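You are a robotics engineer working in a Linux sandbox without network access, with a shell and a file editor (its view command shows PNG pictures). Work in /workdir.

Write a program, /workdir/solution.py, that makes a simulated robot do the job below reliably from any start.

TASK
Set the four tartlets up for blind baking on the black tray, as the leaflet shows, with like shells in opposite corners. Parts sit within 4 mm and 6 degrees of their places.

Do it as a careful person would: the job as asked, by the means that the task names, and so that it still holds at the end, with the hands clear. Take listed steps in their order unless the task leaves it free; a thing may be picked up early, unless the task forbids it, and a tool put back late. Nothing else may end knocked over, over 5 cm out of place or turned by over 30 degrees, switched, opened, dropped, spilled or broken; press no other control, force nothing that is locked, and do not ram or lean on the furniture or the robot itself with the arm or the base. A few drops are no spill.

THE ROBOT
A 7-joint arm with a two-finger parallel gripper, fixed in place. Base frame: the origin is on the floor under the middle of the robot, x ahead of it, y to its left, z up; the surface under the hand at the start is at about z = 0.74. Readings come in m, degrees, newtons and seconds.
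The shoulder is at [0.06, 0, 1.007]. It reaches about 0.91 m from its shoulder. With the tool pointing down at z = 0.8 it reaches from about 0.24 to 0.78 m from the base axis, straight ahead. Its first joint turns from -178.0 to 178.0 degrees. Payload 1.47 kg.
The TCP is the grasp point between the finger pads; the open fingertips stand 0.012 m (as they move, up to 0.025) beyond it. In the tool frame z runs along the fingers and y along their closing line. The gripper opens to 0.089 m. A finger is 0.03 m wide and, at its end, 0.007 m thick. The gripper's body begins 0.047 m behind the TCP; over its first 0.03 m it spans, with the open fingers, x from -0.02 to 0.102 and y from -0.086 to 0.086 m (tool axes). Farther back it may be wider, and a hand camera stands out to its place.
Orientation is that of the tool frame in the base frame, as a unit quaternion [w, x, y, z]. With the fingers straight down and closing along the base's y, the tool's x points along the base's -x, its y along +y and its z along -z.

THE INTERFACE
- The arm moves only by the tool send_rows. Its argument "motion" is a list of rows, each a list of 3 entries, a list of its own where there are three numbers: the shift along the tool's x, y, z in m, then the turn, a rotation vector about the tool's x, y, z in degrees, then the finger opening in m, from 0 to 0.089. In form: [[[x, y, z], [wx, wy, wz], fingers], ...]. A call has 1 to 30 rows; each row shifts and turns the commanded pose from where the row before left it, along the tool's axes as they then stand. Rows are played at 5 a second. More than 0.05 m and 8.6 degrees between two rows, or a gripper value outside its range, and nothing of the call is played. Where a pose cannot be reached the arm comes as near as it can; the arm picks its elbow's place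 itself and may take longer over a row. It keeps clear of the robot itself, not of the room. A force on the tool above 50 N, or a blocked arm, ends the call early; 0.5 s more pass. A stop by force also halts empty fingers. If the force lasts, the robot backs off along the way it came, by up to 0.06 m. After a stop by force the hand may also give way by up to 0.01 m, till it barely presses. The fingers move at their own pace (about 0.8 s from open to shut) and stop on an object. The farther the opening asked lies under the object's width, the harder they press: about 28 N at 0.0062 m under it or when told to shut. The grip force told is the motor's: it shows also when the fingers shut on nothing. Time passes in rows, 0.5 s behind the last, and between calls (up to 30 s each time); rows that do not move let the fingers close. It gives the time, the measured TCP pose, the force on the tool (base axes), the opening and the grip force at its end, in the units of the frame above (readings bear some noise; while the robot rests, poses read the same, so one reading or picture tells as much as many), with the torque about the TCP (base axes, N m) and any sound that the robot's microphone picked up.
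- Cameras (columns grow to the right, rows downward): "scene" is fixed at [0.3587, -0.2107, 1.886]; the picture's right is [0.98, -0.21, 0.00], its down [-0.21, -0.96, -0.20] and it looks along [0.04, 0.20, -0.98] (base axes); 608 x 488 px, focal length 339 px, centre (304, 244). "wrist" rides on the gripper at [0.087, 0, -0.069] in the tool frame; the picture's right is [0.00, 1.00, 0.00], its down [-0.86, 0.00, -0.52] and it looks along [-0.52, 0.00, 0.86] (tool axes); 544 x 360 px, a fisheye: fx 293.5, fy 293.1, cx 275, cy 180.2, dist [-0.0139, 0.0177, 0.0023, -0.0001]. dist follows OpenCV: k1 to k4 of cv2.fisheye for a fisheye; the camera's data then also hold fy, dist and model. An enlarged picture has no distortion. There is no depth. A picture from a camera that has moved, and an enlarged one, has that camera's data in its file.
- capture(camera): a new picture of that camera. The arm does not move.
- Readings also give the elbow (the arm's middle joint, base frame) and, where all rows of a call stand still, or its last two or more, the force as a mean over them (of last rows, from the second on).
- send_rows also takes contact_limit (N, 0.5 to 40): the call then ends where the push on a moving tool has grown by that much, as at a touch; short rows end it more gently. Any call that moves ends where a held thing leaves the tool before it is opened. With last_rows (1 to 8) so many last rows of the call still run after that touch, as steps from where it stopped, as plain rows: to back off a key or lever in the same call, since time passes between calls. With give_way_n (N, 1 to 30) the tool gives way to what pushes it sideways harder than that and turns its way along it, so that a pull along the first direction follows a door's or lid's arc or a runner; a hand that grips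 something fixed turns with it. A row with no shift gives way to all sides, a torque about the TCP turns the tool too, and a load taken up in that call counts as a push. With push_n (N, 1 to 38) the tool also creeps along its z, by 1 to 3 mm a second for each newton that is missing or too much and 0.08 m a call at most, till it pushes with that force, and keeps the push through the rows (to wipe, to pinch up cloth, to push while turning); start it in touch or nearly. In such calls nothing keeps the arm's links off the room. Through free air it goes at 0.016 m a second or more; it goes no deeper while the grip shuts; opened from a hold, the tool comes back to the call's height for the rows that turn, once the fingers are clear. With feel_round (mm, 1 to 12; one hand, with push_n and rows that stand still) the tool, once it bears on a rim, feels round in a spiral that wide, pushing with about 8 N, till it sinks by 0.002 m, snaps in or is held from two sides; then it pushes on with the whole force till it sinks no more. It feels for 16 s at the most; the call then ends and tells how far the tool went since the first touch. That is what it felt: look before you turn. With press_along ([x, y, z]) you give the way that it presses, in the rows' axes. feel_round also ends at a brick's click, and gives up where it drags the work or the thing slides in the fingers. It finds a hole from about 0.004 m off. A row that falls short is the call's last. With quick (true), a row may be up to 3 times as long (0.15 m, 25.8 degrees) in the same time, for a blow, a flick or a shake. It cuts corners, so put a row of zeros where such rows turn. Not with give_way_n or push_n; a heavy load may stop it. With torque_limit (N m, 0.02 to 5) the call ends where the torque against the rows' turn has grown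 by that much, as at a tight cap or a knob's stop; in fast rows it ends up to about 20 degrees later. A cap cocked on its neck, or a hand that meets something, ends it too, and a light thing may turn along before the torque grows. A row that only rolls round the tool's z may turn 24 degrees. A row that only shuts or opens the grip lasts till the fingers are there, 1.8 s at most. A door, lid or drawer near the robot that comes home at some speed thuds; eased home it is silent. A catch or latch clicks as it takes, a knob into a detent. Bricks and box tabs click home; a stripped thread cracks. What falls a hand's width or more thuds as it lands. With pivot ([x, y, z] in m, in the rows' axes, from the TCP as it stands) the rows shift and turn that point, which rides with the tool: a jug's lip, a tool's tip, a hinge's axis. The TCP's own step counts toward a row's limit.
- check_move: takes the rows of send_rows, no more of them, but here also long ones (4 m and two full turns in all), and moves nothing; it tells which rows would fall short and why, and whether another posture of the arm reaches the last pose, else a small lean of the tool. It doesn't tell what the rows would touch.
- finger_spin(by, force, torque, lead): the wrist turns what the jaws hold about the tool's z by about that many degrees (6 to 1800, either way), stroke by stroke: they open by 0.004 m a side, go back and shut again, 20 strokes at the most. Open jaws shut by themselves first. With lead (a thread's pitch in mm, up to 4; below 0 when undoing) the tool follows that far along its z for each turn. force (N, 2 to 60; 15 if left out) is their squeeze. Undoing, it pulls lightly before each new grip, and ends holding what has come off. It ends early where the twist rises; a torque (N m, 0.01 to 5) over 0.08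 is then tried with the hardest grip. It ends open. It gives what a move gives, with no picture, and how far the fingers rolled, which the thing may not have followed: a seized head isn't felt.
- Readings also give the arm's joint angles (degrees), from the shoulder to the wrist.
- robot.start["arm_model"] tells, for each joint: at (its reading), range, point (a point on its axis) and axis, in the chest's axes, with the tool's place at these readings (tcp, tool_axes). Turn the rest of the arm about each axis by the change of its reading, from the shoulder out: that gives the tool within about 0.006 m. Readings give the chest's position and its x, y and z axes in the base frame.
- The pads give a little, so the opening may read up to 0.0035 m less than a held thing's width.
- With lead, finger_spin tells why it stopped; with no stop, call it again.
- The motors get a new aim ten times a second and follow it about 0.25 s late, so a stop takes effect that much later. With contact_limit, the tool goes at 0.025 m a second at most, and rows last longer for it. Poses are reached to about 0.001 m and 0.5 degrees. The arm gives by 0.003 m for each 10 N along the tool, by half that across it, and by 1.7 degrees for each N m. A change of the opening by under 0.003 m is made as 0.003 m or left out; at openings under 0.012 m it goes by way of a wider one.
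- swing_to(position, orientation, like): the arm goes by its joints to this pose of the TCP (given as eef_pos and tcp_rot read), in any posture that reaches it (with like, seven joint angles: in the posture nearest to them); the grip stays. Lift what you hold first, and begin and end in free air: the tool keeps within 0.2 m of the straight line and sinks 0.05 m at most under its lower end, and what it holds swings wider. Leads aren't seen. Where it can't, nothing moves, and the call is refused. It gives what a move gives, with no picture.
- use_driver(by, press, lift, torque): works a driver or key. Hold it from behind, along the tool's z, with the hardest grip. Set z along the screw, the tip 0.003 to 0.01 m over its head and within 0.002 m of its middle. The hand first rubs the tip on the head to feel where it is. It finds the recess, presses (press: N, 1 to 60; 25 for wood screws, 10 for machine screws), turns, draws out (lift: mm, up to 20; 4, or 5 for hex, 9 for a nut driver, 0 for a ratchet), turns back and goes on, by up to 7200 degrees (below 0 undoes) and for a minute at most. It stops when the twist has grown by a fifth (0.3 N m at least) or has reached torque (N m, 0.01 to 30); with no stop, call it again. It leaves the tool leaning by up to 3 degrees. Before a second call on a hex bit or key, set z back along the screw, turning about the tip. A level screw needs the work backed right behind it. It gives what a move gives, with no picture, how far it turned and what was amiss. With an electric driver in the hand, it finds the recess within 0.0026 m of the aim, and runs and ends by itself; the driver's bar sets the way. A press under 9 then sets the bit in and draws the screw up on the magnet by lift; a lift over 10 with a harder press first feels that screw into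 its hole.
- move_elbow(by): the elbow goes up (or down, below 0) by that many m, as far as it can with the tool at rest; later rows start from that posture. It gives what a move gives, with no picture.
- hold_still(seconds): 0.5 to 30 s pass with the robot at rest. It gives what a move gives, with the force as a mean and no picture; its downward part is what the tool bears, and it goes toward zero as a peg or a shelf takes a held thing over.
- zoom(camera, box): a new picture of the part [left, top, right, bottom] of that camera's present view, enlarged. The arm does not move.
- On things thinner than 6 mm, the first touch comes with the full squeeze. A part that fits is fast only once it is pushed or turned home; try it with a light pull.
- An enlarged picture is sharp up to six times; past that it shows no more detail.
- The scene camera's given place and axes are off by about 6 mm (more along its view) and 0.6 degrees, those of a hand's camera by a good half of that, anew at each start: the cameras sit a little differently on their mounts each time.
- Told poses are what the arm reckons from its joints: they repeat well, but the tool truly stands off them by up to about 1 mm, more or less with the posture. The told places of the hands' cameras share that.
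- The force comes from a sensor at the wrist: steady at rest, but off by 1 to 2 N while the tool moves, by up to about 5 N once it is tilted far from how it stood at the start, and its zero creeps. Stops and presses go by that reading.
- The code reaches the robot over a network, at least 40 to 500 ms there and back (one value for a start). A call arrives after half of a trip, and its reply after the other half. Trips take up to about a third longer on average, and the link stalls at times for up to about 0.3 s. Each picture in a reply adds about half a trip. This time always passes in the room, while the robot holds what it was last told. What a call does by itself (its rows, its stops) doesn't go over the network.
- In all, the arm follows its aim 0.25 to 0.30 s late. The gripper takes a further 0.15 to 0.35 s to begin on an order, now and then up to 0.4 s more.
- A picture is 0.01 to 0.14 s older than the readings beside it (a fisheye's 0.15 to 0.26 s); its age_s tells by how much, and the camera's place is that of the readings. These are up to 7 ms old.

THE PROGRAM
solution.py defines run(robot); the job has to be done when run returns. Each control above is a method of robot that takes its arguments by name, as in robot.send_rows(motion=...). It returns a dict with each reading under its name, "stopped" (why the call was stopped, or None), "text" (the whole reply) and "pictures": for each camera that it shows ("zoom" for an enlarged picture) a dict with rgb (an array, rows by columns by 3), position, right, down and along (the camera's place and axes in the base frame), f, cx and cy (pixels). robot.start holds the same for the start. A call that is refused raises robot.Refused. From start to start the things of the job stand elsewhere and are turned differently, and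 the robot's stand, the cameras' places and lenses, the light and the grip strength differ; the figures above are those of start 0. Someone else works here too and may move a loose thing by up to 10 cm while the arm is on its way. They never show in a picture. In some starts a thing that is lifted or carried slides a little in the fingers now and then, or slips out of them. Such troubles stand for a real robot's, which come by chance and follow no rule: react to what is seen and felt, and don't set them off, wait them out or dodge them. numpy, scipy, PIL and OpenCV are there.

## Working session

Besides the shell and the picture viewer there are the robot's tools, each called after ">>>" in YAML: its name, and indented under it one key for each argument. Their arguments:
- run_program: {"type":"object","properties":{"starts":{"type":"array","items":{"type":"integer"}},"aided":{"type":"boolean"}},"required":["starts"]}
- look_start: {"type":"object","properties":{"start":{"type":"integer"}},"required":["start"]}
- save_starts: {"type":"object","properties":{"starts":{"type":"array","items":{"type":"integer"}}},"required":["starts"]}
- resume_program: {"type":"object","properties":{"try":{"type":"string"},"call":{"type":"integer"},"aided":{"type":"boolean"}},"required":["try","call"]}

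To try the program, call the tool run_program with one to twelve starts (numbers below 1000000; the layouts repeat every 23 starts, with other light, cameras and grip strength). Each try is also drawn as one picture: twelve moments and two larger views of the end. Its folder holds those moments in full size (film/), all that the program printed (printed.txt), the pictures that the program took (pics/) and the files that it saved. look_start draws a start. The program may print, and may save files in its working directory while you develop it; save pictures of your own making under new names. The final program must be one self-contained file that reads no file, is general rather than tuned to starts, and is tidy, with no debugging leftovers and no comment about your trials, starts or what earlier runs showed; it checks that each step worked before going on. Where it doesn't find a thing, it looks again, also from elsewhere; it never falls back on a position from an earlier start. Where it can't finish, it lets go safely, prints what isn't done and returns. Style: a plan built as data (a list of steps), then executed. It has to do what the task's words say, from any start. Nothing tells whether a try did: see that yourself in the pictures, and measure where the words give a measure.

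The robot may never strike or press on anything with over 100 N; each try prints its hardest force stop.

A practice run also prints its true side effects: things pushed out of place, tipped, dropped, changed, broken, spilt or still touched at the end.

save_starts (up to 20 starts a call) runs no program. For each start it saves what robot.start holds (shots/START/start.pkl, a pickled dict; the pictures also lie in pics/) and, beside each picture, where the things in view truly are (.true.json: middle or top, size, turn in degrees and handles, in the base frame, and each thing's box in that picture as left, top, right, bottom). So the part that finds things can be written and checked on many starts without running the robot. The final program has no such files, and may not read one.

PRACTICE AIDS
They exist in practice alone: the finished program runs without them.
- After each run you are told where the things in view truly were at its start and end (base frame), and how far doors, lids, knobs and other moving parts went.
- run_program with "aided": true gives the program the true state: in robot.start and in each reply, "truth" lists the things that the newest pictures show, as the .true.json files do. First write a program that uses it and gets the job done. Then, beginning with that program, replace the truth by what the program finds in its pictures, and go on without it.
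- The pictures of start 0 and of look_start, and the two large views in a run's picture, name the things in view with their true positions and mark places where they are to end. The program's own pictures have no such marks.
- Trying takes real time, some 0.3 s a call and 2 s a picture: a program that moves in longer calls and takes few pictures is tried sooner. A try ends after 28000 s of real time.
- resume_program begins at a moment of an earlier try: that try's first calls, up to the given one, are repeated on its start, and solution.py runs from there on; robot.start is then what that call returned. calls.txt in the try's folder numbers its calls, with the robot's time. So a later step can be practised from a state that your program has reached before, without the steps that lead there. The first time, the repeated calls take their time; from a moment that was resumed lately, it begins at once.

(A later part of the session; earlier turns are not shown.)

```bash
cd /workdir && cat src/b_sight.py && cat src/c_hand.py
```

```text
# ------------------------------------------------------------------------------------- pictures

WOOD_OVER_GREY = np.array([0.18, 0.30])     # log(R/G) and log(G/B) of the table less those of grey
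CHROMA_AXES = np.array([[0.18, 0.30], [0.30, -0.18]]) / (WOOD_OVER_GREY @ WOOD_OVER_GREY)


def log_colours(rgb, blur):
    logs = np.log(cv2.GaussianBlur(rgb.astype(np.float32), (0, 0), blur) + 4)
    return np.dstack([logs[..., 0] - logs[..., 1], logs[..., 1] - logs[..., 2], logs[..., 1]])


def sample(image, pixels):
    return cv2.remap(image, pixels[..., 0].astype(np.float32), pixels[..., 1].astype(np.float32),
                     cv2.INTER_LINEAR, borderMode=cv2.BORDER_REPLICATE)


class Lens:
    """What is learnt about a camera: how it sits on its mount, and how it renders the wood."""

    def __init__(self, pictures):
        self.mount = np.zeros(6)
        colours = np.vstack([log_colours(p["rgb"], 1.5)[::3, ::3].reshape(-1, 3) for p in pictures])
        chroma = colours[colours[:, 2] > 3.8, :2]
        self.wood = WOOD_OVER_GREY
        for width in (0.16, 0.12, 0.08, 0.06):
            self.wood = np.median(chroma[np.linalg.norm(chroma - self.wood, axis=1) < width], axis=0)


class View:
    """A picture as warmth (grey 0, wood 1), redness (wood 0) and brightness (log, wood 0)."""

    def __init__(self, picture, lens, tool=None, opening=None):
        self.picture, self.lens, self.tool, self.opening = picture, lens, tool, opening
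        self.told_axes = np.array([picture["right"], picture["down"], picture["along"]], float).T
        self.height, self.width = picture["rgb"].shape[:2]
        colours = log_colours(picture["rgb"], 1.0)
        chroma = (colours[..., :2] - self.lens.wood) @ CHROMA_AXES.T + [1, 0]
        wood = (abs(chroma[..., 0] - 1) < 0.2) & (abs(chroma[..., 1]) < 0.06)
        level = np.median(colours[wood, 2]) if wood.mean() > 0.03 else np.percentile(colours[..., 2], 70)
        self.tones = np.dstack([chroma, colours[..., 2] - level]).astype(np.float32)

    @property
    def eye(self):
        return self.picture["position"] + self.told_axes @ self.lens.mount[:3]

    @property
    def axes(self):
        return self.told_axes @ Rotation.from_rotvec(self.lens.mount[3:]).as_matrix()

    def pixels(self, points):
        picture, rays = self.picture, (points - self.eye) @ self.axes
        if picture.get("model") == "fisheye":
            across = np.maximum(np.hypot(rays[..., 0], rays[..., 1]), 1e-9)
            angle = np.arctan2(across, rays[..., 2])
            scale = angle * np.polyval([*picture["dist"][::-1], 1], np.minimum(angle, 1.3) ** 2) / across
        else:
            scale = 1 / np.maximum(rays[..., 2], 1e-6)
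        focal = [picture["f"], picture.get("fy", picture["f"])]
        return rays[..., :2] * scale[..., None] * focal + [picture["cx"] - 0.5, picture["cy"] - 0.5]

    def shows(self, points, margin=0.002):
        """Which points lie in the picture and are not hidden by the hand."""
        pixels = self.pixels(points)
        shown = np.all((pixels > 3) & (pixels < [self.width - 4, self.height - 4]), axis=-1)
        if self.tool is None:
            return shown
        eye = (self.eye - self.tool.at) @ self.tool.axes
        rays = (points - self.eye) @ self.tool.axes
        for x in (0.016, 0.008, 0.0, -0.008, -0.016):
            share = (x - eye[0]) / np.minimum(rays[..., 0], -1e-6)
            aside = abs(eye[1] + share * rays[..., 1]) - self.opening / 2
            back = fingertip(self.opening) - (eye[2] + share * rays[..., 2])
            finger = (back > -margin) & (aside > -margin) & (aside < 0.008 + margin + 0.45 * back)
            shown &= ~((share < 1.05) & (finger | (back > 0.045)))
        return shown


def ramp(values, zero, one):
    return np.clip((values - zero) / (one - zero), 0, 1)


COLOURS = {
    "wood": lambda w, r, b: ramp(abs(w - 1), 0.35, 0.2) * ramp(abs(r), 0.14, 0.07),
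    "gold": lambda w, r, b: ramp(w, 1.2, 1.5) * ramp(r, 0.2, 0.1),
    "cream": lambda w, r, b: ramp(r, -0.05, -0.11) * ramp(abs(w - 0.9), 0.5, 0.35) * ramp(b, -0.9, -0.6),
    "brown": lambda w, r, b: ramp(r, 0.2, 0.35) * ramp(w, 0.1, 0.35) * ramp(b, -0.5, -0.8),
    "blue": lambda w, r, b: ramp(w, -0.25, -0.6) * ramp(r, 0.05, 0.15),
    "grey": lambda w, r, b: ramp(abs(w), 0.55, 0.35) * ramp(b, -0.55, -0.35),
    "black": lambda w, r, b: ramp(abs(w), 0.65, 0.4) * ramp(b, -0.3, -0.5),
    "white": lambda w, r, b: ramp(abs(w), 0.55, 0.35) * ramp(b, -0.1, 0.15),
    "rail": lambda w, r, b: ramp(abs(w - 1), 0.25, 0.45) + ramp(r, 0.08, 0.16) * ramp(abs(w - 1), 0.45, 0.25),
}


class Chart:
    """A map of the table from above, merged from views; the steepest view of a spot counts most."""

    def __init__(self, views, centre, reach, cell, height=0.012):
        steps = np.arange(-reach, reach, cell)
        x, y = np.meshgrid(centre[0] + steps, centre[1] + steps)
        self.cell, self.points = cell, np.dstack([x, y, np.full_like(x, TABLE + height)])
        total, weights = 0.0, 0.0
        for view in views:
            rays = view.eye - self.points
            weight = view.shows(self.points, 0.004) * (rays[..., 2] / np.linalg.norm(rays, axis=2)) ** 24
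            total = total + weight[..., None] * sample(view.tones, view.pixels(self.points))
            weights = weights + weight
        self.seen = (weights > 1e-8).astype(np.float32)
        self.tones = total / np.maximum(weights, 1e-12)[..., None]
        self.masks = {}

    def mask(self, colour):
        if colour not in self.masks:
            self.masks[colour] = (COLOURS[colour](*self.tones.transpose(2, 0, 1)) * self.seen).astype(np.float32)
        return self.masks[colour]

    def share(self, colour, region, reach, yaw=0.0):
        """For each cell, the share of the region round it that has the colour, as far as it is seen."""
        steps = np.arange(-int(reach / self.cell), int(reach / self.cell) + 1) * self.cell
        kernel = region(*(np.dstack(np.meshgrid(steps, steps)) @ turn(yaw)[:2, :2]).transpose(2, 0, 1))
        kernel = kernel.astype(np.float32) / kernel.sum()
        hits, seen = (cv2.filter2D(image, -1, kernel, borderType=cv2.BORDER_CONSTANT)
                      for image in (self.mask(colour), self.seen))
        return hits / np.maximum(seen, 0.7)

    def rounds(self, kind, least=0.4):
        """The round things of a kind, the likeliest first."""
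        def band(inner, outer):
            return lambda x, y: (np.hypot(x, y) >= inner) & (np.hypot(x, y) <= outer)
        radius = kind.radius
        body = band(0.6 * radius if kind is TIN else 0.0, 0.95 * radius)
        score = (self.share(kind.colour, body, radius)
                 - 1.5 * self.share(kind.colour, band(radius + 0.005, radius + 0.011), radius + 0.011))
        found = []
        while score.max() > least and len(found) < 12:
            point = self.points[np.unravel_index(score.argmax(), score.shape)]
            found.append(Thing(kind, np.array([point[0], point[1], TABLE])))
            found[-1].score = float(score.max())
            score[np.linalg.norm(self.points - point, axis=2) < 1.8 * radius] = 0
        return found

    def best(self, kind, least=0.5):
        """The likeliest pose of one of the large things, or None."""
        reach, period, regions = PATTERNS[kind]

        def at_yaw(yaw):
            score = np.prod([self.share(colour, region, reach, yaw) for colour, region in regions], axis=0)
            cell = np.unravel_index(score.argmax(), score.shape)
            return score[cell], yaw, self.points[cell]
        yaw = max(map(at_yaw, np.arange(0, period, 6.0)), key=lambda hit: hit[0])[1]
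        score, yaw, point = max(map(at_yaw, yaw + np.arange(-4, 5.0)), key=lambda hit: hit[0])
        thing = Thing(kind, np.array([point[0], point[1], TABLE]), turn(yaw))
        thing.score = float(score)
        return thing if score > least else None


def box(size, grown=0.0):
    return lambda x, y: (abs(x) <= size[0] / 2 + grown) & (abs(y) <= size[1] / 2 + grown)


def border(size, inner, outer):
    return lambda x, y: box(size, outer)(x, y) & ~box(size, inner)(x, y)


def in_holes(x, y):
    return np.hypot(abs(x) - HOLE_OFFSET[0], abs(y) - HOLE_OFFSET[1]) < HOLE_RADIUS


PATTERNS = {    # reach, period of yaw, and the regions that must have certain colours
    TRAY: (0.16, 180, (("black", border(TRAY_SIZE, -0.02, 0.0)), ("wood", border(TRAY_SIZE, 0.002, 0.014)))),
    FRAME: (0.15, 180, (("grey", lambda x, y: box(FRAME_SIZE)(x, y) & ~in_holes(x, y)),
                        ("wood", lambda x, y: in_holes(x, y) | border(FRAME_SIZE, 0.002, 0.01)(x, y)))),
    RAIL: (0.17, 180, (("rail", box(RAIL_SIZE)),
                       ("wood", lambda x, y: (abs(x) < 0.16) & (abs(y - 0.03) < 0.007)),
                       ("wood", lambda x, y: (abs(x) < 0.16) & (abs(y + 0.03) < 0.007)))),
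    LEAFLET: (0.26, 360, (("white", lambda x, y: (abs(y) < 0.21) & (x > 0) & (x < 0.012)),
                          ("wood", lambda x, y: (abs(y) < 0.21) & (x < 0) & (x > -0.02)),
                          ("wood", lambda x, y: (abs(abs(y) - 0.235) < 0.015) & (abs(x) < 0.02)))),
}


# ------------------------------------------------------------------------------ fitting outlines

LEVEL_SHIFTS = np.eye(6)[:2]
LEVEL_MOVES = np.eye(6)[[0, 1, 5]]


class Edges:
    """Edge strength along short lines across the outline of a thing, as a view shows it."""

    STEP = 0.5

    def __init__(self, view, thing, reach):
        points, normals, contrasts = thing.outline(view.eye)
        keep = view.shows(thing.point(points))
        self.view, self.share_shown = view, keep.mean()
        if keep.sum() < 12:
            raise Trouble(f"the {thing.kind.name} is out of sight")
        self.points, normals = points[keep], normals[keep]
        self.start = view.pixels(thing.point(self.points))
        along = view.pixels(thing.point(self.points + 1e-4 * np.cross(UP, normals))) - self.start
        along /= np.linalg.norm(along, axis=1, keepdims=True)
        self.across = np.c_[along[:, 1], -along[:, 0]]
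        outward = view.pixels(thing.point(self.points + 1e-4 * normals)) - self.start
        self.across *= np.sign(np.sum(self.across * outward, axis=1))[:, None]
        self.scale = view.picture["f"] / np.linalg.norm(thing.at - view.eye)
        count = int(max(reach * self.scale, 2.0) / self.STEP)
        self.offsets = np.arange(-count, count + 1) * self.STEP
        lines = self.start[:, None] + self.across[:, None] * self.offsets[:, None]
        gap = max(1.0, 0.0003 * self.scale) * self.across[:, None]
        rise = np.mean([sample(view.tones, lines - gap + side * along[:, None])
                        - sample(view.tones, lines + gap + side * along[:, None]) for side in (-2, 0, 2)], axis=0)
        self.strength = np.sum(rise * contrasts[keep][:, None], axis=2)

    def shifts(self, thing):
        """How far, in pixels, each point has gone along its line when the thing is at this pose."""
        return np.sum((self.view.pixels(thing.point(self.points)) - self.start) * self.across, axis=1)

    def support(self, shifts):
        """How well edges bear out each row of shifts, from 0 to 1."""
        soft = cv2.GaussianBlur(np.tanh(np.maximum(self.strength, 0) / 0.4), (0, 0),
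                                sigmaX=max(0.0004 * self.scale / self.STEP, 1), sigmaY=0.5)
        columns = np.clip(np.rint((shifts - self.offsets[0]) / self.STEP).astype(int), 0, len(self.offsets) - 1)
        return soft[np.arange(len(self.points)), columns].mean(axis=-1)

    def peaks(self):
        """Where the edge lies on each line, and whether there is a clear one."""
        rows, best = np.arange(len(self.points)), self.strength.argmax(axis=1)
        inner = np.clip(best, 1, len(self.offsets) - 2)
        before, peak, after = (self.strength[rows, inner + k] for k in (-1, 0, 1))
        nudge = 0.5 * (before - after) / np.minimum(before - 2 * peak + after, -1e-6)
        return self.offsets[inner] + self.STEP * np.clip(nudge, -1, 1), (best == inner) & (peak > 0.08)


def align(view, thing, freedoms, spans):
    """The pose, on a grid of the given spans along the freedoms, that the edges bear out best."""
    edges = Edges(view, thing, 0.012)
    slopes = np.array([edges.shifts(thing.moved(1e-4 * freedom)) / 1e-4 for freedom in freedoms])
    count = 25 if len(freedoms) < 3 else 15
    grid = np.array(list(product(*(np.linspace(-span, span, count) for span in spans))))
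    return thing.moved(grid[edges.support(grid @ slopes).argmax()] @ freedoms)


def refine(view, thing, freedoms):
    """The pose that fits the nearest edges, and the share of the outline that they confirm."""
    for reach in (0.002, 0.0013, 0.0013):
        edges = Edges(view, thing, reach)
        offsets, clear = edges.peaks()
        slopes = np.array([edges.shifts(thing.moved(1e-4 * freedom)) / 1e-4 for freedom in freedoms]).T
        slack, change = max(0.0005 * edges.scale, 0.7), np.zeros(len(freedoms))
        for _ in range(8):
            weighted = slopes.T * clear / (1 + ((slopes @ change - offsets) / slack) ** 2)
            change = np.linalg.solve(weighted @ slopes + 100 * np.eye(len(freedoms)), weighted @ offsets)
        thing = thing.moved(change @ freedoms)
    return thing, float(np.mean(clear & (abs(slopes @ change - offsets) < 1.6 * slack)))


# ------------------------------------------------------------------------------------- the hand

SHOULDER = np.array([0.06, 0.0, 1.007])
ARM_LENGTH, WRIST_LENGTH, WRIST_OFFSET = 0.6488, 0.247, 0.076
WIDE = 0.088


@dataclass(frozen=True)
class Pose:
    """A pose of the TCP with a level closing line. The camera's side faces yaw; the fingers lean that way."""
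    at: np.ndarray
    yaw: float
    lean: float = 0.0

    @property
    def axes(self):
        return turn(self.yaw) @ np.diag([1.0, -1.0, -1.0]) @ turn(self.lean, (0, 1, 0))

    @property
    def twist(self):
        """The yaw as the last joint sees it."""
        return wrap(self.yaw - bearing(self.at - SHOULDER))

    def shifted(self, shift):
        return replace(self, at=self.at + shift)

    def backed(self, distance):
        return self.shifted(-distance * self.axes[:, 2])

    def towards(self, goal, share):
        """The pose so far along the arc round the shoulder that leads to the goal."""
        arc = wrap(bearing(goal.at - SHOULDER) - bearing(self.at - SHOULDER))
        way = (1 - share) * (self.at - SHOULDER) + share * turn(-arc) @ (goal.at - SHOULDER)
        return Pose(SHOULDER + turn(share * arc) @ way, self.yaw + share * (arc + goal.twist - self.twist),
                    self.lean + share * (goal.lean - self.lean))

    def spare_reach(self):
        fingers = self.axes[:, 2]
        wrist = self.at - WRIST_LENGTH * fingers - SHOULDER
        along = wrist @ fingers
        return ARM_LENGTH - np.hypot(along, np.linalg.norm(wrist - along * fingers) - WRIST_OFFSET)

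    def clearance(self, points, opening):
        """The least distance from the hand to the points."""
        tip, half = fingertip(opening), opening / 2
        boxes = np.array([
            [(-0.015, half, tip - 0.02), (0.015, half + 0.008, tip)],
            [(-0.016, half, -0.047), (0.016, half + 0.02, tip - 0.02)],
            [(-0.02, 0.0, -0.047), (0.02, 0.075, -0.03)],
            [(-0.02, 0.0, -0.077), (0.102, 0.086, -0.047)],
            [(-0.04, 0.0, -0.15), (0.12, 0.086, -0.077)],
            [(-0.06, 0.0, -0.31), (0.06, 0.07, -0.15)]])
        local = (points - self.at) @ self.axes
        local[:, 1] = abs(local[:, 1])
        gaps = np.maximum(boxes[:, None, 0] - local, local - boxes[:, None, 1])
        return float(np.min(np.linalg.norm(np.maximum(gaps, 0), axis=2) + np.minimum(gaps.max(axis=2), 0)))


class Hand:
    """Moves the tool between poses and takes its pictures."""

    def __init__(self, robot):
        self.robot, self.reading, self.asked = robot, robot.start, WIDE
        self.lens = None

    @property
    def tool(self):
        w, x, y, z = self.reading["tcp_rot"]
        return Thing(None, np.array(self.reading["eef_pos"], float), Rotation.from_quat([x, y, z, w]).as_matrix())

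    @property
    def pose(self):
        tool = self.tool
        yaw = bearing(tool.axes[:, 1]) + 90
        outward = turn(yaw)[:, 0]
        return Pose(tool.at, yaw, float(np.degrees(np.arctan2(tool.axes[:, 2] @ outward, -tool.axes[2, 2]))))

    @property
    def opening(self):
        return self.reading["opening"]

    @property
    def gripping(self):
        return self.reading["gripper_force"] > 2 and self.opening > self.asked + 0.0003

    def send(self, rows, **options):
        """Plays the rows; gives why they were stopped, if they were."""
        for first in range(0, len(rows), 30):
            self.reading = self.robot.send_rows(motion=rows[first:first + 30], **options)
            if self.reading["stopped"]:
                return self.reading["stopped"]
        return None

    def rows(self, path, pace):
        """Rows through the poses of the path, each leg eased in and out, and a last one to settle."""
        tool, start = self.tool, self.pose
        at, axes, rows = tool.at, tool.axes, []
        for goal in path:
            angle = np.hypot(start.towards(goal, 1).yaw - start.yaw, goal.lean - start.lean)
            length = 2 * np.linalg.norm(start.towards(goal, 0.5).at - start.at) + 2 * np.linalg.norm(start.towards(goal, 0.5).at - goal.at)
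            count = int(np.ceil(1.3 * max(length / 2 / pace, angle / 7.5, 0.1)))
            speeds = np.minimum(np.minimum(np.arange(count), np.arange(count)[::-1]) + 1, max(count / 4, 1))
            for share in np.cumsum(speeds) / speeds.sum():
                pose = start.towards(goal, share)
                spin = Rotation.from_matrix(axes.T @ pose.axes).as_rotvec(degrees=True)
                rows.append([((pose.at - at) @ axes).tolist(), spin.tolist(), self.asked])
                at, axes = pose.at, pose.axes
            start = goal
        return rows + [[[0, 0, 0], [0, 0, 0], self.asked]]

    def move(self, *path, opening=None, pace=0.04):
        if opening is not None:
            self.asked = float(opening)
        stopped = self.send(self.rows(path, pace))
        if stopped or np.linalg.norm(self.tool.at - path[-1].at) > 0.004:
            raise Trouble(f"the hand did not arrive: {stopped or 'out of reach'}")

    def feel(self, goal, force=4.0, pace=0.004):
        """Moves slowly until something is touched; gives whether it was."""
        holding = self.gripping
        stopped = self.send(self.rows([goal], pace), contact_limit=force)
        if holding and not self.gripping:
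            raise Trouble("the thing has left the fingers")
        return stopped is not None

    def swing(self, goal):
        """Goes to a pose high over the table by the joints, into the upright posture of the arm."""
        x, y, z, w = Rotation.from_matrix(goal.axes).as_quat().tolist()
        like = [bearing(goal.at - SHOULDER), 0, 0, 120, 0, 60 - goal.lean, -goal.twist]
        self.reading = self.robot.swing_to(position=goal.at.tolist(), orientation=[w, x, y, z], like=like)
        self.send([[[0, 0, 0], [0, 0, 0], self.asked]])

    def fingers(self, opening):
        self.asked = float(opening)
        self.send([[[0, 0, 0], [0, 0, 0], self.asked]])

    def capture(self):
        return self.robot.capture(camera="wrist")["pictures"]["wrist"], self.tool, self.opening

    def look(self):
        picture, tool, opening = self.capture()
        return View(picture, self.lens, tool, opening)

    def look_at(self, *spheres):
        """An enlarged view that takes in the spheres, each a middle and a radius."""
        start = self.robot.start
        wrist, first = start["pictures"]["wrist"], Hand(self.robot).tool
        axes = self.tool.axes @ first.axes.T @ np.array([wrist["right"], wrist["down"], wrist["along"]]).T
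        eye, corners = self.tool.point(first.local(wrist["position"])), []
        for middle, radius in spheres:
            ray = (middle - eye) @ axes
            across = max(np.hypot(ray[0], ray[1]), 1e-9)
            pixel = ray[:2] / across * np.arctan2(across, ray[2]) * wrist["f"] + [wrist["cx"], wrist["cy"]]
            half = max(wrist["f"] * radius / np.linalg.norm(ray), 46)
            corners += [pixel - half, pixel + half]
        size = wrist["rgb"].shape[1::-1]
        low, high = np.clip(np.min(corners, axis=0), 0, size), np.clip(np.max(corners, axis=0), 0, size)
        if min(high - low) < 40:
            return self.look()
        picture = self.robot.zoom(camera="wrist", box=[int(v) for v in (*low, *high)])["pictures"]["zoom"]
        return View(picture, self.lens, self.tool, self.opening)
```

```bash
cd /workdir && cat src/d_job.py && cat dev.py
```

```text
# ------------------------------------------------------------------------------------- the plan

@dataclass(frozen=True)
class Step:
    """Put one thing of a kind in its place; a corner is given along the tray's long and short side."""
    kind: Kind
    corner: tuple = None

    def __str__(self):
        return f"{self.kind.name} into " + (f"corner {self.corner}" if self.corner else "the tray")


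def plan():
    steps = [Step(FRAME)]
    steps += [Step(TIN, corner) for corner in CORNERS]
    steps += [Step(BOTTOM, corner) for corner in CORNERS]
    steps += [Step(COCOA if corner[0] == corner[1] else PLAIN, corner) for corner in CORNERS]
    steps += [Step(WEIGHT, corner) for corner in CORNERS]
    return steps


# -------------------------------------------------------------------------------------- the job

ROUND_MOVES = np.eye(6)[:5]
TRAVEL_HEIGHT = 0.06        # of the fingertips, or of what they hold, over the table
STANDOFF = 0.014            # of the fingertips over a thing while it is looked at
MOST_LEAN_TO_PLACE = 10
ATTEMPTS = 6


def obstacle_points(thing):
    kind = thing.kind
    if kind is LEAFLET:
        rise, across = np.meshgrid(np.linspace(0, 1, 20), np.linspace(-0.5, 0.5, 28) * LEAFLET_WIDTH)
        face = np.dstack([rise * LEAFLET_DEPTH, across, rise * LEAFLET_HEIGHT]).reshape(-1, 3)
        return thing.point(face)
    if kind is RAIL:
        loops = [rectangle(RAIL_SIZE, RAIL_HEIGHT, 40, 0)]
    elif kind is TRAY:
        loops = [rectangle(TRAY_SIZE, TRAY_HEIGHT, 24, 0)]
    elif kind is FRAME:
        loops = [rectangle(FRAME_SIZE, FRAME_PLATE, 24, 0), ring(0.011, kind.height, count=8)]
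    elif kind is WEIGHT:
        loops = [ring(kind.radius, 0.012, count=16), ring(0.009, kind.height, count=8)]
    else:
        loops = [ring(kind.radius, kind.height, count=20)]
    return thing.point(joined(loops)[0])


def grasp_pose(thing, yaw, lean):
    """The hand round a thing, no deeper than leaves the fingers' corners clear of what lies below."""
    kind = thing.kind
    room = {WEIGHT: 0.015, FRAME: 0.022, BOTTOM: 0.012}.get(kind, 0.0155)
    bite = min(kind.bite, (room - 0.015 * abs(np.sin(np.radians(lean)))) / np.cos(np.radians(lean)))
    return Pose(thing.grip, yaw, lean).backed(fingertip(kind.grip_width) - bite)


def approach_opening(kind):
    return kind.grip_width + (0.02 if kind in (FRAME, WEIGHT) else 0.012)


def fit_level(view, thing, span=0.006):
    """The pose of a thing that stands level near where it is thought to be, and the quality of the fit."""
    if thing.kind in (TRAY, FRAME):
        freedoms, spans = LEVEL_MOVES, (span, span, 0.05)
    else:
        freedoms, spans = LEVEL_SHIFTS, (span, span)
    return refine(view, align(view, thing, freedoms, spans), freedoms)


class Job:
    def __init__(self, robot):
        self.hand = Hand(robot)
        self.tray, self.fixtures, self.loose, self.placed = None, [], [], {}
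        self.held = None

    # -- knowing the table

    def obstacles(self, near, but=None):
        things = self.loose + self.fixtures + [self.tray] + list(self.placed.values())
        points = np.vstack([obstacle_points(thing) for thing in things if thing is not but])
        return points[np.linalg.norm(points - near, axis=1) < 0.4]

    def survey(self):
        hand, shots = self.hand, []
        for heading in (-45, -10, 25, 60, 95):
            hand.swing(Pose(SHOULDER + turn(heading) @ [0.5, 0, 0.113], heading, 35))
            shots.append(hand.capture())
        hand.lens = hand.lens or Lens([shot[0] for shot in shots])
        self.overview = [View(picture, hand.lens, tool, opening) for picture, tool, opening in shots]
        self.take_stock()
        heading = bearing(self.tray.at - SHOULDER)
        hand.swing(Pose(SHOULDER + turn(heading) @ [0.45, 0, -0.05], heading))

    def take_stock(self):
        fine, coarse = (Chart(self.overview, (0.35, 0.15), 0.78, cell) for cell in (0.0025, 0.005))
        self.tray, frame, rail, leaflet = (coarse.best(kind) for kind in (TRAY, FRAME, RAIL, LEAFLET))
        self.fixtures, self.loose = [rail, leaflet], [frame]
        for kind, count in zip(ROUND_KINDS, (4, 4, 2, 2, 4)):
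            self.loose += fine.rounds(kind, 0.6)[:count]
        for thing in self.loose:
            if thing.kind is BOTTOM:
                thing.at[2] += RAIL_HEIGHT

    def calibrate(self):
        hand = self.hand
        disc = min((t for t in self.loose if t.kind is BOTTOM), key=lambda t: abs(apart(t.at, SHOULDER) - 0.45))
        heading, fits, marks = bearing(disc.at - SHOULDER), [], ring(BOTTOM.radius, BOTTOM.height, count=12)[0]
        for twist, height, aside in ((0, 0.15, 0.08), (-85, 0.15, 0), (-85, 0.05, 0), (0, 0.05, 0), (85, 0.05, 0), (85, 0.15, 0)):
            pose = Pose(disc.at + UP * height, heading + twist)
            hand.move(pose.shifted(aside * pose.axes[:, 1]), opening=WIDE)
            view = hand.look_at((disc.at, 0.045))
            found = Chart([view], disc.at, 0.05, 0.001, disc.at[2] - TABLE).rounds(BOTTOM)[0]
            found.at[2] = disc.at[2]
            found, quality = refine(view, fit_level(view, found)[0], ROUND_MOVES)
            fits.append((view, view.pixels(found.point(marks))))

        def misfit(values):
            hand.lens.mount = values[:6]
            top = np.array([*values[6:], disc.at[2]])
            errors = []
            for view, pixels in fits:
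                scale = view.picture["f"] / np.linalg.norm(top - view.eye)
                errors.append((view.pixels(top + marks) - pixels).ravel() / scale / 0.001)
            return np.r_[np.concatenate(errors), values[:3] / 0.004, values[3:6] / 0.007]
        result = least_squares(misfit, np.r_[np.zeros(6), disc.at[:2]], x_scale=1e-3)
        misfit(result.x)
        note("calibrated", result.x * 1000, np.sqrt(np.mean(misfit(result.x)[:-6] ** 2)))
        self.take_stock()

    def look_down_on(self, point):
        """A wide view of the table round a point."""
        heading, reach = bearing(point - SHOULDER), apart(point, SHOULDER)
        at = SHOULDER + turn(heading) @ [np.clip(reach - 0.13, 0.3, 0.55), 0, TABLE + 0.2 - SHOULDER[2]]
        self.travel(Pose(at, heading, 30), WIDE)
        return self.hand.look()

    def find_again(self, kind, near):
        chart = Chart([self.look_down_on(near)], near, 0.3, 0.0025)
        known = self.loose + list(self.placed.values())
        found = [chart.best(kind)] if kind is FRAME else chart.rounds(kind, 0.5)
        found = [t for t in found if t and all(apart(t.at, other.at) > 0.025 for other in known if other.kind is kind)]
        if not found:
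            raise RuntimeError("lost " + kind.name)
        thing = min(found, key=lambda t: apart(t.at, near))
        if kind is BOTTOM and abs(self.fixtures[0].local(thing.at)[1]) < 0.011:
            thing.at[2] += RAIL_HEIGHT
        note("found again", kind.name, thing.at, thing.score)
        self.loose.append(thing)

    # -- moving about

    @property
    def carried(self):
        """The held thing, where it is now."""
        tool = self.hand.tool
        return Thing(self.held.kind, tool.point(self.held.at), tool.axes @ self.held.axes)

    def hold(self, thing):
        tool = self.hand.tool
        self.held = Thing(thing.kind, tool.local(thing.at), tool.axes.T @ thing.axes)

    def carrying(self, foot, yaw):
        """The pose of the hand that has the held thing upright with its foot at a point."""
        axis = self.held.axes[:, 2]
        pose = Pose(foot, yaw, float(np.degrees(np.arctan2(axis[0], -axis[2]))))
        return pose.shifted(-pose.axes @ self.held.at)

    def travel(self, goal, opening=None):
        """Rises over everything on the table, goes across, round the leaflet and the stand, and comes down."""
        hand = self.hand
        start = hand.pose
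        height = TABLE + TRAVEL_HEIGHT + (start.at[2] - self.carried.at[2] if self.held else 0.025)
        first, last = (pose.shifted(UP * max(height - pose.at[2], 0)) for pose in (start, goal))
        leaflet = obstacle_points(self.fixtures[1])

        def drawn_in(pose, reach):
            way = (pose.at - SHOULDER) * [1, 1, 0]
            return pose.shifted(way * min(reach / np.linalg.norm(way) - 1, 0))

        def gap(route):
            poses = [a.towards(b, share) for a, b in zip(route, route[1:]) for share in np.linspace(0, 1, 12)]
            return min(min(pose.clearance(leaflet, WIDE) for pose in poses), 0.035)
        routes = [[first, last]] + [[first, drawn_in(first, reach), drawn_in(last, reach), last] for reach in (0.62, 0.54, 0.46)]
        path = [start] + max(routes, key=gap) + [goal]
        path = [b for a, b in zip(path, path[1:]) if np.linalg.norm(a.at - b.at) > 0.001 or b is goal]
        hand.move(*path, opening=opening, pace=0.03 if self.held else 0.04)

    def cost(self, poses, points, opening):
        """How awkward it is for the hand to take these poses, or None if it cannot."""
        if min(pose.spare_reach() for pose in poses) < 0.006:
            return None
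        gap = min(pose.clearance(points, opening) for pose in poses)
        return abs(poses[0].twist) / 30 + 1500 * max(0.009 - gap, 0)

    def grasps(self, thing, lean):
        """The ways to take a thing at a lean, each with its cost."""
        points, heading = self.obstacles(thing.at, thing), bearing(thing.at - SHOULDER)
        poses = [grasp_pose(thing, heading + twist, lean) for twist in range(-130, 131, 10)]
        costs = [self.cost([p, p.backed(0.03), p.shifted(UP * 0.06)], points, approach_opening(thing.kind)) for p in poses]
        return [(cost, pose) for cost, pose in zip(costs, poses) if cost is not None]

    def placing_cost(self, place, yaw, lean):
        pose = grasp_pose(place, yaw, lean)
        if abs(pose.twist) > 135:
            return None
        points = self.obstacles(place.at)
        points = points[(points[:, 2] > TABLE + 0.03) | (not self.on_tray(place))]
        return self.cost([pose, pose.shifted(UP * 0.03), pose.shifted(UP * 0.07)], points, place.kind.grip_width + 0.008)

    def on_tray(self, thing):
        return bool(np.all(abs(self.tray.local(thing.at)[:2]) < np.array(TRAY_SIZE) / 2))

    def choose_grasp(self, thing, place):
        """The best grasp, and the yaw of the hand at the place; the lean stays the same on the way."""
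        options = []
        for lean in range(0, 54, 3):
            grasps = self.grasps(thing, lean)
            if thing.kind is FRAME:
                pairs = [(cost, pose, pose.yaw + place.yaw - thing.yaw + flip) for cost, pose in grasps for flip in (0, 180)]
            else:
                pairs = [(*min(grasps, key=lambda g: g[0]), bearing(place.at - SHOULDER) + twist)
                         for twist in range(-120, 121, 15) if grasps]
            for cost, pose, yaw in pairs:
                more = self.placing_cost(place, yaw, lean)
                if more is not None:
                    options.append((cost + more + lean / 2, pose, yaw))
            if options and min(option[0] for option in options) < (lean + 3) / 2:
                break
        if not options:
            raise Trouble(f"the {thing.kind.name} is out of reach")
        cost, pose, yaw = min(options, key=lambda option: option[0])
        note("grasp", thing.kind.name, pose.twist, pose.lean, wrap(yaw - bearing(place.at - SHOULDER)), cost)
        return pose, yaw

    def free_spot(self, thing):
        """A clear spot on the table, near the thing, where an upright hand can take it."""
        others = self.obstacles(thing.at, thing)
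        headings = bearing(thing.at - SHOULDER) + np.arange(-24, 25, 1.5)
        spots = [np.array([*SHOULDER[:2], TABLE]) + turn(heading) @ [reach, 0, 0]
                 for heading in headings for reach in np.arange(0.54, 0.70, 0.015)]
        spots = [Thing(thing.kind, spot) for spot in spots if not self.on_tray(Thing(None, spot))]
        return max(spots, key=lambda spot: min(np.hypot(*(others - spot.at)[:, :2].T).min(), 0.07) - 0.04 * apart(spot.at, thing.at))

    # -- picking and placing

    def pick(self, thing, grasp):
        hand, kind = self.hand, thing.kind
        over = kind.height - kind.grip_height + kind.bite
        self.travel(grasp.backed(over + STANDOFF + (0.03 if kind is FRAME else 0)), WIDE if kind in (FRAME, WEIGHT) else approach_opening(kind) + 0.006)
        view = hand.look() if kind is FRAME else hand.look_at((thing.at + UP * 0.01, 0.05))
        self.loose.remove(thing)
        found, quality = fit_level(view, thing, 0.008)
        if quality < 0.6:
            raise Trouble(f"the {kind.name} is not where it was seen")
        grasp = grasp_pose(found, grasp.yaw + found.yaw - thing.yaw, grasp.lean)
        hand.move(grasp.backed(over + 0.005), opening=approach_opening(kind), pace=0.02)
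        if hand.feel(grasp):
            raise Trouble(f"the fingers met something on the way to the {kind.name}")
        hand.fingers(kind.grip_width - kind.squeeze)
        if not hand.gripping or abs(hand.opening - kind.grip_width) > 0.005:
            raise Trouble(f"the fingers did not close on the {kind.name}")
        self.hold(found)

    def let_go(self):
        hand, kind = self.hand, self.held.kind
        self.held = None
        hand.fingers(kind.grip_width + 0.007)

    def bring_nearer(self, thing):
        hand, spot = self.hand, self.free_spot(thing)
        grasp, yaw = self.choose_grasp(thing, spot)
        self.pick(thing, grasp)
        self.travel(self.carrying(spot.at + UP * 0.02, yaw))
        hand.look_at((self.carried.grip, 0.045))
        hand.feel(self.carrying(spot.at + UP * 0.0015, yaw), pace=0.0025)
        self.let_go()
        hand.move(hand.pose.backed(0.04))
        self.loose.append(spot)
        return spot

    def measure_tray(self, yaw):
        """Looks at the tray with the hand turned as it will be for the frame, so that the same errors apply."""
        self.travel(Pose(self.tray.at + UP * 0.13 + 0.035 * turn(yaw)[:, 0], yaw), WIDE)
        tray, quality = fit_level(self.hand.look_at((self.tray.at, 0.15)), self.tray, 0.008)
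        if quality < 0.6:
            raise Trouble("the tray is not where it was seen")
        self.tray = tray

    def set_frame(self, yaw):
        hand = self.hand
        self.travel(self.carrying(self.tray.at + UP * 0.04, yaw))
        view = hand.look()
        frame, quality = refine(view, fit_level(view, self.carried, 0.004)[0], np.eye(6))
        self.hold(frame)
        yaw = hand.pose.yaw + wrap(self.tray.yaw - frame.yaw, 180)
        for aside in ((0, 0), (-1, 0), (1, 0), (0, 1), (0, -1), (-1, 1), (-1, -1), (1, 1), (1, -1)):
            goal = self.carrying(self.tray.point([*np.multiply(aside, 0.0014), TRAY_FLOOR]), yaw)
            hand.move(goal.shifted(UP * (0.022 if aside == (0, 0) else 0.014)), pace=0.02)
            touched = hand.feel(goal.shifted(UP * -0.001), 4, 0.0025)
            note("touch", touched, (hand.tool.at - goal.at) * 1000)
            if hand.tool.at[2] < goal.at[2] + 0.002:
                break
        self.let_go()
        hand.move(hand.pose.shifted(UP * 0.03), hand.pose.shifted(UP * 0.09))
        hand.fingers(WIDE)
        view = hand.look()
        frame, quality = fit_level(view, Thing(FRAME, self.tray.point(UP * TRAY_FLOOR), self.tray.axes), 0.004)
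        refine(view, frame, np.eye(6))
        self.placed[Step(FRAME)] = frame

    def socket(self, corner):
        """What shows best where the corner's things are stacked: its tin, or the empty hole."""
        hole = Thing(HOLE, self.placed[Step(FRAME)].point([*(HOLE_OFFSET * corner), FRAME_PLATE]))
        return self.placed.get(Step(TIN, corner), hole)

    def place_of(self, step):
        if step.corner is None:
            return Thing(FRAME, self.tray.point(UP * TRAY_FLOOR), self.tray.axes)
        under = [thing for done, thing in self.placed.items() if done.corner == step.corner and thing.kind is not BOTTOM]
        return Thing(step.kind, np.array([*(under[-1] if under else self.socket(step.corner)).at[:2], TABLE + step.kind.seat]))

    def set_round(self, step, yaw):
        hand, kind = self.hand, step.kind
        place, socket = self.place_of(step), self.socket(step.corner)
        viewing = self.carrying(np.array([*place.at[:2], TABLE + TRAVEL_HEIGHT]) - 0.03 * turn(yaw)[:, 0], yaw)
        self.travel(viewing)
        view = hand.look_at((self.carried.at + UP * 0.01, 0.04), (socket.at + UP * 0.01, 0.045))
        seen, quality = fit_level(view, socket, 0.004)
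        fit_level(view, self.carried, 0.004)
        place.at[:2] += (seen.at - socket.at)[:2]
        goal = self.carrying(place.at, yaw)
        lean = np.radians(goal.lean)
        corner = goal.at[2] - fingertip(kind.grip_width) * np.cos(lean) - 0.015 * abs(np.sin(lean))
        goal = goal.shifted(UP * max(0.001, TABLE + kind.brim + 0.002 - corner))
        above = self.carrying(np.array([*place.at[:2], TABLE + 0.032]), yaw)
        hand.move(above.shifted(UP * 0.012), above, pace=0.02)
        touched = hand.feel(goal, 3, 0.0025)
        note("touch", touched, (hand.tool.at - goal.at) * 1000)
        self.let_go()
        hand.move(hand.pose.shifted(UP * 0.035), viewing.shifted(0.01 * turn(yaw)[:, 0]), pace=0.03)
        view = hand.look_at((place.at + UP * 0.01, 0.045))
        self.placed[step], quality = fit_level(view, place, 0.003)

    def carry_out(self, step):
        for _ in range(ATTEMPTS):
            thing = min((t for t in self.loose if t.kind is step.kind), key=lambda t: apart(t.at, SHOULDER))
            try:
                grasp, yaw = self.choose_grasp(thing, self.place_of(step))
                if grasp.lean > MOST_LEAN_TO_PLACE and step.kind is not FRAME and apart(thing.at, SHOULDER) > 0.71:
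                    thing = self.bring_nearer(thing)
                    grasp, yaw = self.choose_grasp(thing, self.place_of(step))
                if step.kind is FRAME:
                    self.measure_tray(yaw)
                self.pick(thing, grasp)
                self.set_frame(yaw) if step.kind is FRAME else self.set_round(step, yaw)
                return
            except Trouble as trouble:
                print(f"{step}: {trouble}")
                note("TROUBLE", trouble)
                if self.held and self.hand.gripping:
                    raise
                self.held = None
                self.find_again(step.kind, self.hand.pose.at)


def run(robot):
    job = Job(robot)
    job.survey()
    job.calibrate()
    for step in plan():
        note("STEP", step)
        job.carry_out(step)


# ---- development wrapper (not part of the final program)
import pickle as _pickle, sys as _sys
class _Logged:
    def __init__(s, robot): s._r = robot; s.start = robot.start; s.Refused = robot.Refused; s.n = 0; s.out = open('trace.txt', 'w'); s.truth = None; s.last = robot.start
    def __getattr__(s, name):
        f = getattr(s._r, name)
        def call(**kw):
            r = f(**kw); s.n += 1
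            if 'truth' in r: s.truth = r['truth']
            if 'eef_pos' in r:
                s.last = r
                o = ''
                if s.truth and r['gripper_force'] > 2:
                    things = s.truth['things'] if isinstance(s.truth, dict) else s.truth
                    x = min(things, key=lambda x: np.linalg.norm(np.subtract(x['centre'], r['eef_pos'])))
                    w, *v = r['tcp_rot']; rel = Rotation.from_quat([*v, w]).inv().apply(np.subtract(x['centre'], r['eef_pos']))
                    if np.linalg.norm(rel) < .06: o = f"IN {x['name'][:9]} {np.round(rel * 1000).astype(int)} tilt{x['tilt']}"
                s.out.write(f"{s.n} {_sys._getframe(2).f_code.co_name} {name} {len(kw.get('motion', []))} {o} t{r['time_s']} p{r['eef_pos']} F{r['ft_force']} T{r['wrist_torque']} o{r['opening']} g{r['gripper_force']} q{[int(q) for q in r['joint angles']]} {r['stopped'] or ''} {[l for l in r['text'].splitlines() if 'sound' in l or 'hear' in l] or ''}\n")
            else: s.out.write(f"{s.n} {name}\n")
            s.out.flush()
            return r
        return call
_LOG = []; _ROBOT = None
def note(*a):
    _ROBOT.out.write('   # ' + ' '.join(str(np.round(x, 4)) if isinstance(x, (np.ndarray, float)) else str(x) for x in a) + '\n'); _ROBOT.out.flush()
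_view_init = View.__init__
def _init(self, picture, lens, tool=None, opening=None):
    _view_init(self, picture, lens, tool, opening); self.number = len(_LOG)
    p = dict(picture); p['rgb'] = cv2.imencode('.png', p['rgb'])[1]
    _LOG.append(dict(picture=p, wood=lens.wood, mount=lens.mount.copy(), tool=tool and (tool.at, tool.axes), opening=opening, call=_ROBOT.n, truth=_ROBOT.truth, fits=[]))
    note('view', self.number)
View.__init__ = _init
_refine = refine
def refine(view, thing, freedoms):
    t, q = _refine(view, thing, freedoms)
    _LOG[view.number]['fits'].append(([k for k, v in globals().items() if v is t.kind][0], t.at, t.axes, len(freedoms), q, _sys._getframe(2).f_code.co_name))
    note('fit', view.number, t.kind.name, len(freedoms), t.at, 'yaw %.1f tilt %.1f q %.2f' % (t.yaw, t.tilt, q))
    return t, q
_run = run
def run(robot):
    global _ROBOT
    _ROBOT = _Logged(robot)
    try: _run(_ROBOT)
    except Exception:
        import traceback; print(traceback.format_exc()[-600:]); _ROBOT.capture(camera='scene')
    finally: _pickle.dump(_LOG, open('views.pkl', 'wb'))
```

View /workdir/start0/pics/000_scene.png

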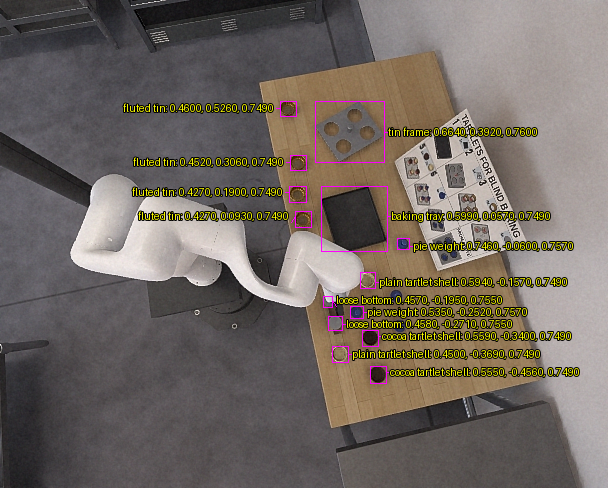

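```bash
cd /workdir && cat show.py ds.py fe.py slides.py tr.py; ls runs; cat shots/0/pics/000_scene.true.json | head -c 2500
```

```text
import sys, pickle, cv2, numpy as np
import core as C
from mont import mont
def load(run):
    return pickle.load(open(f'runs/{run}/views.pkl','rb'))
def view_of(e):
    p = dict(e['picture']); p['rgb'] = cv2.imdecode(p['rgb'], 1)
    lens = C.Lens.__new__(C.Lens); lens.wood = e['wood']; lens.mount = e['mount'].copy()
    tool = e['tool'] and C.Thing(None, *e['tool'])
    return C.View(p, lens, tool, e['opening'])
def draw(e, fits=True, scale=1, extra=()):
    v = view_of(e); img = np.ascontiguousarray(v.picture['rgb'][..., ::-1])
    img = cv2.resize(img, None, fx=scale, fy=scale, interpolation=cv2.INTER_CUBIC)
    things = [C.Thing(getattr(C, f[0]), f[1], f[2]) for f in e['fits']] if fits else []
    for t, col in zip(things + list(extra), [(0,0,255),(0,255,0),(255,0,0),(255,0,255),(0,255,255)]*9):
        pts = t.point(t.outline(v.eye)[0])
        for (x, y), s in zip((v.pixels(pts) + .5) * scale, v.shows(pts)):
            if s: cv2.circle(img, (int(x), int(y)), 1, col, -1)
    return img
if __name__ == '__main__':
    run, cols, w = sys.argv[1], int(sys.argv[2]), int(sys.argv[3]); L = load(run); files = []
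    for a in sys.argv[4:]:
        n = int(a.rstrip('n')); img = draw(L[n], not a.endswith('n'), 2 if w > 600 else 1)
        cv2.imwrite(f'/tmp/v{a}.png', img); files.append(f'/tmp/v{a}.png')
    mont(files, '/tmp/m.png', cols, w)
import show, glob, numpy as np, core as C
NAMES={'TIN':'fluted','BOTTOM':'loose','PLAIN':'plain','COCOA':'cocoa','WEIGHT':'weight','FRAME':'frame','TRAY':'tray'}
def truth(e,k,at):
    K=getattr(C,k); c=at+C.UP*K.height/2
    cand=[x for x in e['truth'] if NAMES[k] in x['name']]
    x=min(cand,key=lambda x:np.linalg.norm(c-x['centre'])) if cand else None
    return x if x and np.linalg.norm(c-x['centre'])<.02 else None
def samples(pattern,phase):
    """phase: pick / held / seated"""
    for d in sorted(sum((glob.glob('runs/'+p) for p in pattern.split()),[])):
        L=show.load(d[5:])
        for n,e in enumerate(L):
            F=[f for f in e['fits'] if f[0] in NAMES and f[0] not in('TRAY','FRAME')]
            if n<14 or not F: continue
            f=F[-1]; ph='held' if f[1][2]>.775 else 'seated' if len(e['fits'])==1 and min(abs(f[1][2]-.74),abs(f[1][2]-.754))>.001 else 'pick'
            if ph!=phase: continue
            x=truth(e,f[0],f[1])
            if x: yield d[5:]+':%d'%n,e,f[0],C.Thing(getattr(C,f[0]),f[1].copy(),f[2]),x
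import sys, pickle, numpy as np, core as C
L=pickle.load(open(f'runs/{sys.argv[1]}/views.pkl','rb')); key=sys.argv[2] if len(sys.argv)>2 else ''
NAMES={'TIN':'fluted','BOTTOM':'loose','PLAIN':'plain','COCOA':'cocoa','WEIGHT':'weight','FRAME':'frame','TRAY':'tray'}
for n,e in enumerate(L):
    t=e['truth']
    if t is None: continue
    t=t['things'] if isinstance(t,dict) else t
    for k,at,axes,dof,q,who in e['fits']:
        if k not in NAMES or key not in k: continue
        c=at+axes[:,2]*getattr(C,k).height/2
        cand=[x for x in t if NAMES[k] in x['name']]
        if not cand: continue
        x=min(cand,key=lambda x:np.linalg.norm(c-x['centre'])); d=(c-x['centre'])*1000
        if np.linalg.norm(d)>30: continue
        print(n,k,dof,'true',x['centre'],'tilt',x['tilt'],'err',np.round(d,1),'tilt %.1f q %.2f'%(C.Thing(None,at,axes).tilt,q))
import sys,re,glob,numpy as np
for d in sys.argv[1:]:
    prev=None
    for l in open(d+'/trace.txt'):
        m=re.match(r'(\d+) (\w+) \w+ (\d+) IN (.{9}) \[(.*?)\] tilt(\d+) t([\d.]+)',l)
        if m:
            v=np.array(m[5].split(),int); tilt=int(m[6])
            if prev and prev[0]==m[4] and (abs(v-prev[1]).max()>1 or abs(tilt-prev[2])>1): print(d[-7:],m[1],m[2],m[4],prev[1],'->',v,'tilt',prev[2],'->',tilt,'t',m[7])
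            prev=(m[4],v,tilt)
        elif 'send_rows' in l: prev=None
        if 'left the tool' in l and 'TROUBLE' not in l: print(d[-7:],re.sub(r' q\[.*?\]','',l.strip())[:220])
import sys, pickle
L=pickle.load(open(f'runs/{sys.argv[1]}/views.pkl','rb')); keys=sys.argv[2].split(',')
for n in map(int,sys.argv[3:]):
    t=L[n]['truth']; t=t['things'] if isinstance(t,dict) and 'things' in t else t
    print(n, L[n]['call'], [(x['name'][-12:],x['centre'],x['yaw'],x['tilt'],x['foot_top_z']) for x in t if any(k in x['name'] for k in keys)])
002_start0
003_start0
004_start0
005_start2
006_start23
006_start24
006_start25
006_start26
006_start27
006_start28
006_start29
006_start30
006_start31
006_start32
006_start33
006_start34
007_start1
008_start0
008_start24
008_start26
009_start0
009_start26
009_start52
010_start47
010_start48
010_start50
010_start51
010_start52
010_start53
010_start54
010_start55
010_start56
010_start57
011_start47
011_start51
011_start53
011_start55
{"time_s": 0.0, "things": [{"name": "baking tray", "centre": [0.599, 0.057, 0.749], "size": [0.206, 0.176, 0.018], "yaw": -86.0, "tilt": 0, "foot_top_z": [0.74, 0.758], "box": [321, 186, 387, 251]}, {"name": "tin frame", "centre": [0.664, 0.392, 0.76], "size": [0.197, 0.167, 0.04], "yaw": -160.0, "tilt": 0, "foot_top_z": [0.74, 0.78], "box": [315, 101, 384, 162]}, {"name": "fluted tin", "centre": [0.427, 0.19, 0.749], "size": [0.058, 0.058, 0.018], "yaw": -101.0, "tilt": 0, "foot_top_z": [0.74, 0.758], "box": [289, 186, 306, 202]}, {"name": "fluted tin", "centre": [0.452, 0.306, 0.749], "size": [0.058, 0.058, 0.018], "yaw": -19.0, "tilt": 0, "foot_top_z": [0.74, 0.758], "box": [290, 155, 306, 170]}, {"name": "fluted tin", "centre": [0.46, 0.526, 0.749], "size": [0.058, 0.058, 0.018], "yaw": -111.0, "tilt": 0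, "foot_top_z": [0.74, 0.758], "box": [280, 101, 296, 116]}, {"name": "fluted tin", "centre": [0.427, 0.093, 0.749], "size": [0.058, 0.058, 0.018], "yaw": -97.0, "tilt": 0, "foot_top_z": [0.74, 0.758], "box": [295, 211, 311, 227]}, {"name": "loose bottom", "centre": [0.456, -0.043, 0.755], "size": [0.044, 0.044, 0.002], "yaw": -89.0, "tilt": 0, "foot_top_z": [0.754, 0.756]}, {"name": "loose bottom", "centre": [0.457, -0.119, 0.755], "size": [0.044, 0.044, 0.002], "yaw": -89.0, "tilt": 0, "foot_top_z": [0.754, 0.756]}, {"name": "loose bottom", "centre": [0.457, -0.195, 0.755], "size": [0.044, 0.044, 0.002], "yaw": -89.0, "tilt": 0, "foot_top_z": [0.754, 0.756], "box": [323, 296, 332, 307]}, {"name": "loose bottom", "centre": [0.458, -0.271, 0.755], "size": [0.044, 0.044, 0.002], "yaw": -89.0, "tilt": 0, "foot_top_z": [0.754, 0.756], "box": [328, 316, 342, 330]}, {"name": "plain tartlet shell", "centre": [0.594, -0.157, 0.749], "size": [0.052, 0.052, 0.018], "yaw": -87.0, "tilt": 0, "foot_top_z": [0.74, 0.758], "box": [360, 272, 375, 288]}, {"name": "cocoa tartlet shell", "centre": [0.559, -0.34, 0.749], "size": [0.052, 0.052, 0.018], "yaw": -88.0, "tilt": 0, "foot_top_z": [0.74, 0.758], "box": [362, 330, 378, 346]}, {"name": "cocoa tartlet shell", "centre": [0.555, -0.456, 0.749], "size": [0.052, 0.052, 0.018], "yaw": -133.0, "tilt": 0, "foot_top_z": [0.74, 0.758], "box": [370, 366, 386, 383]}, {"name": "plain tartlet shell", "centre": [0.45, -0.369, 0.749], "size": [0.052, 0.052, 0.018], "yaw": 80.0, "tilt": 0, "foot_top_z": [0.74, 0.758], "box": [332, 346, 348, 362]}, {"name": "pie weight", "centre": [0.746, -0.06, 0.757], "size": [0.041, 0.041, 0.034]
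```

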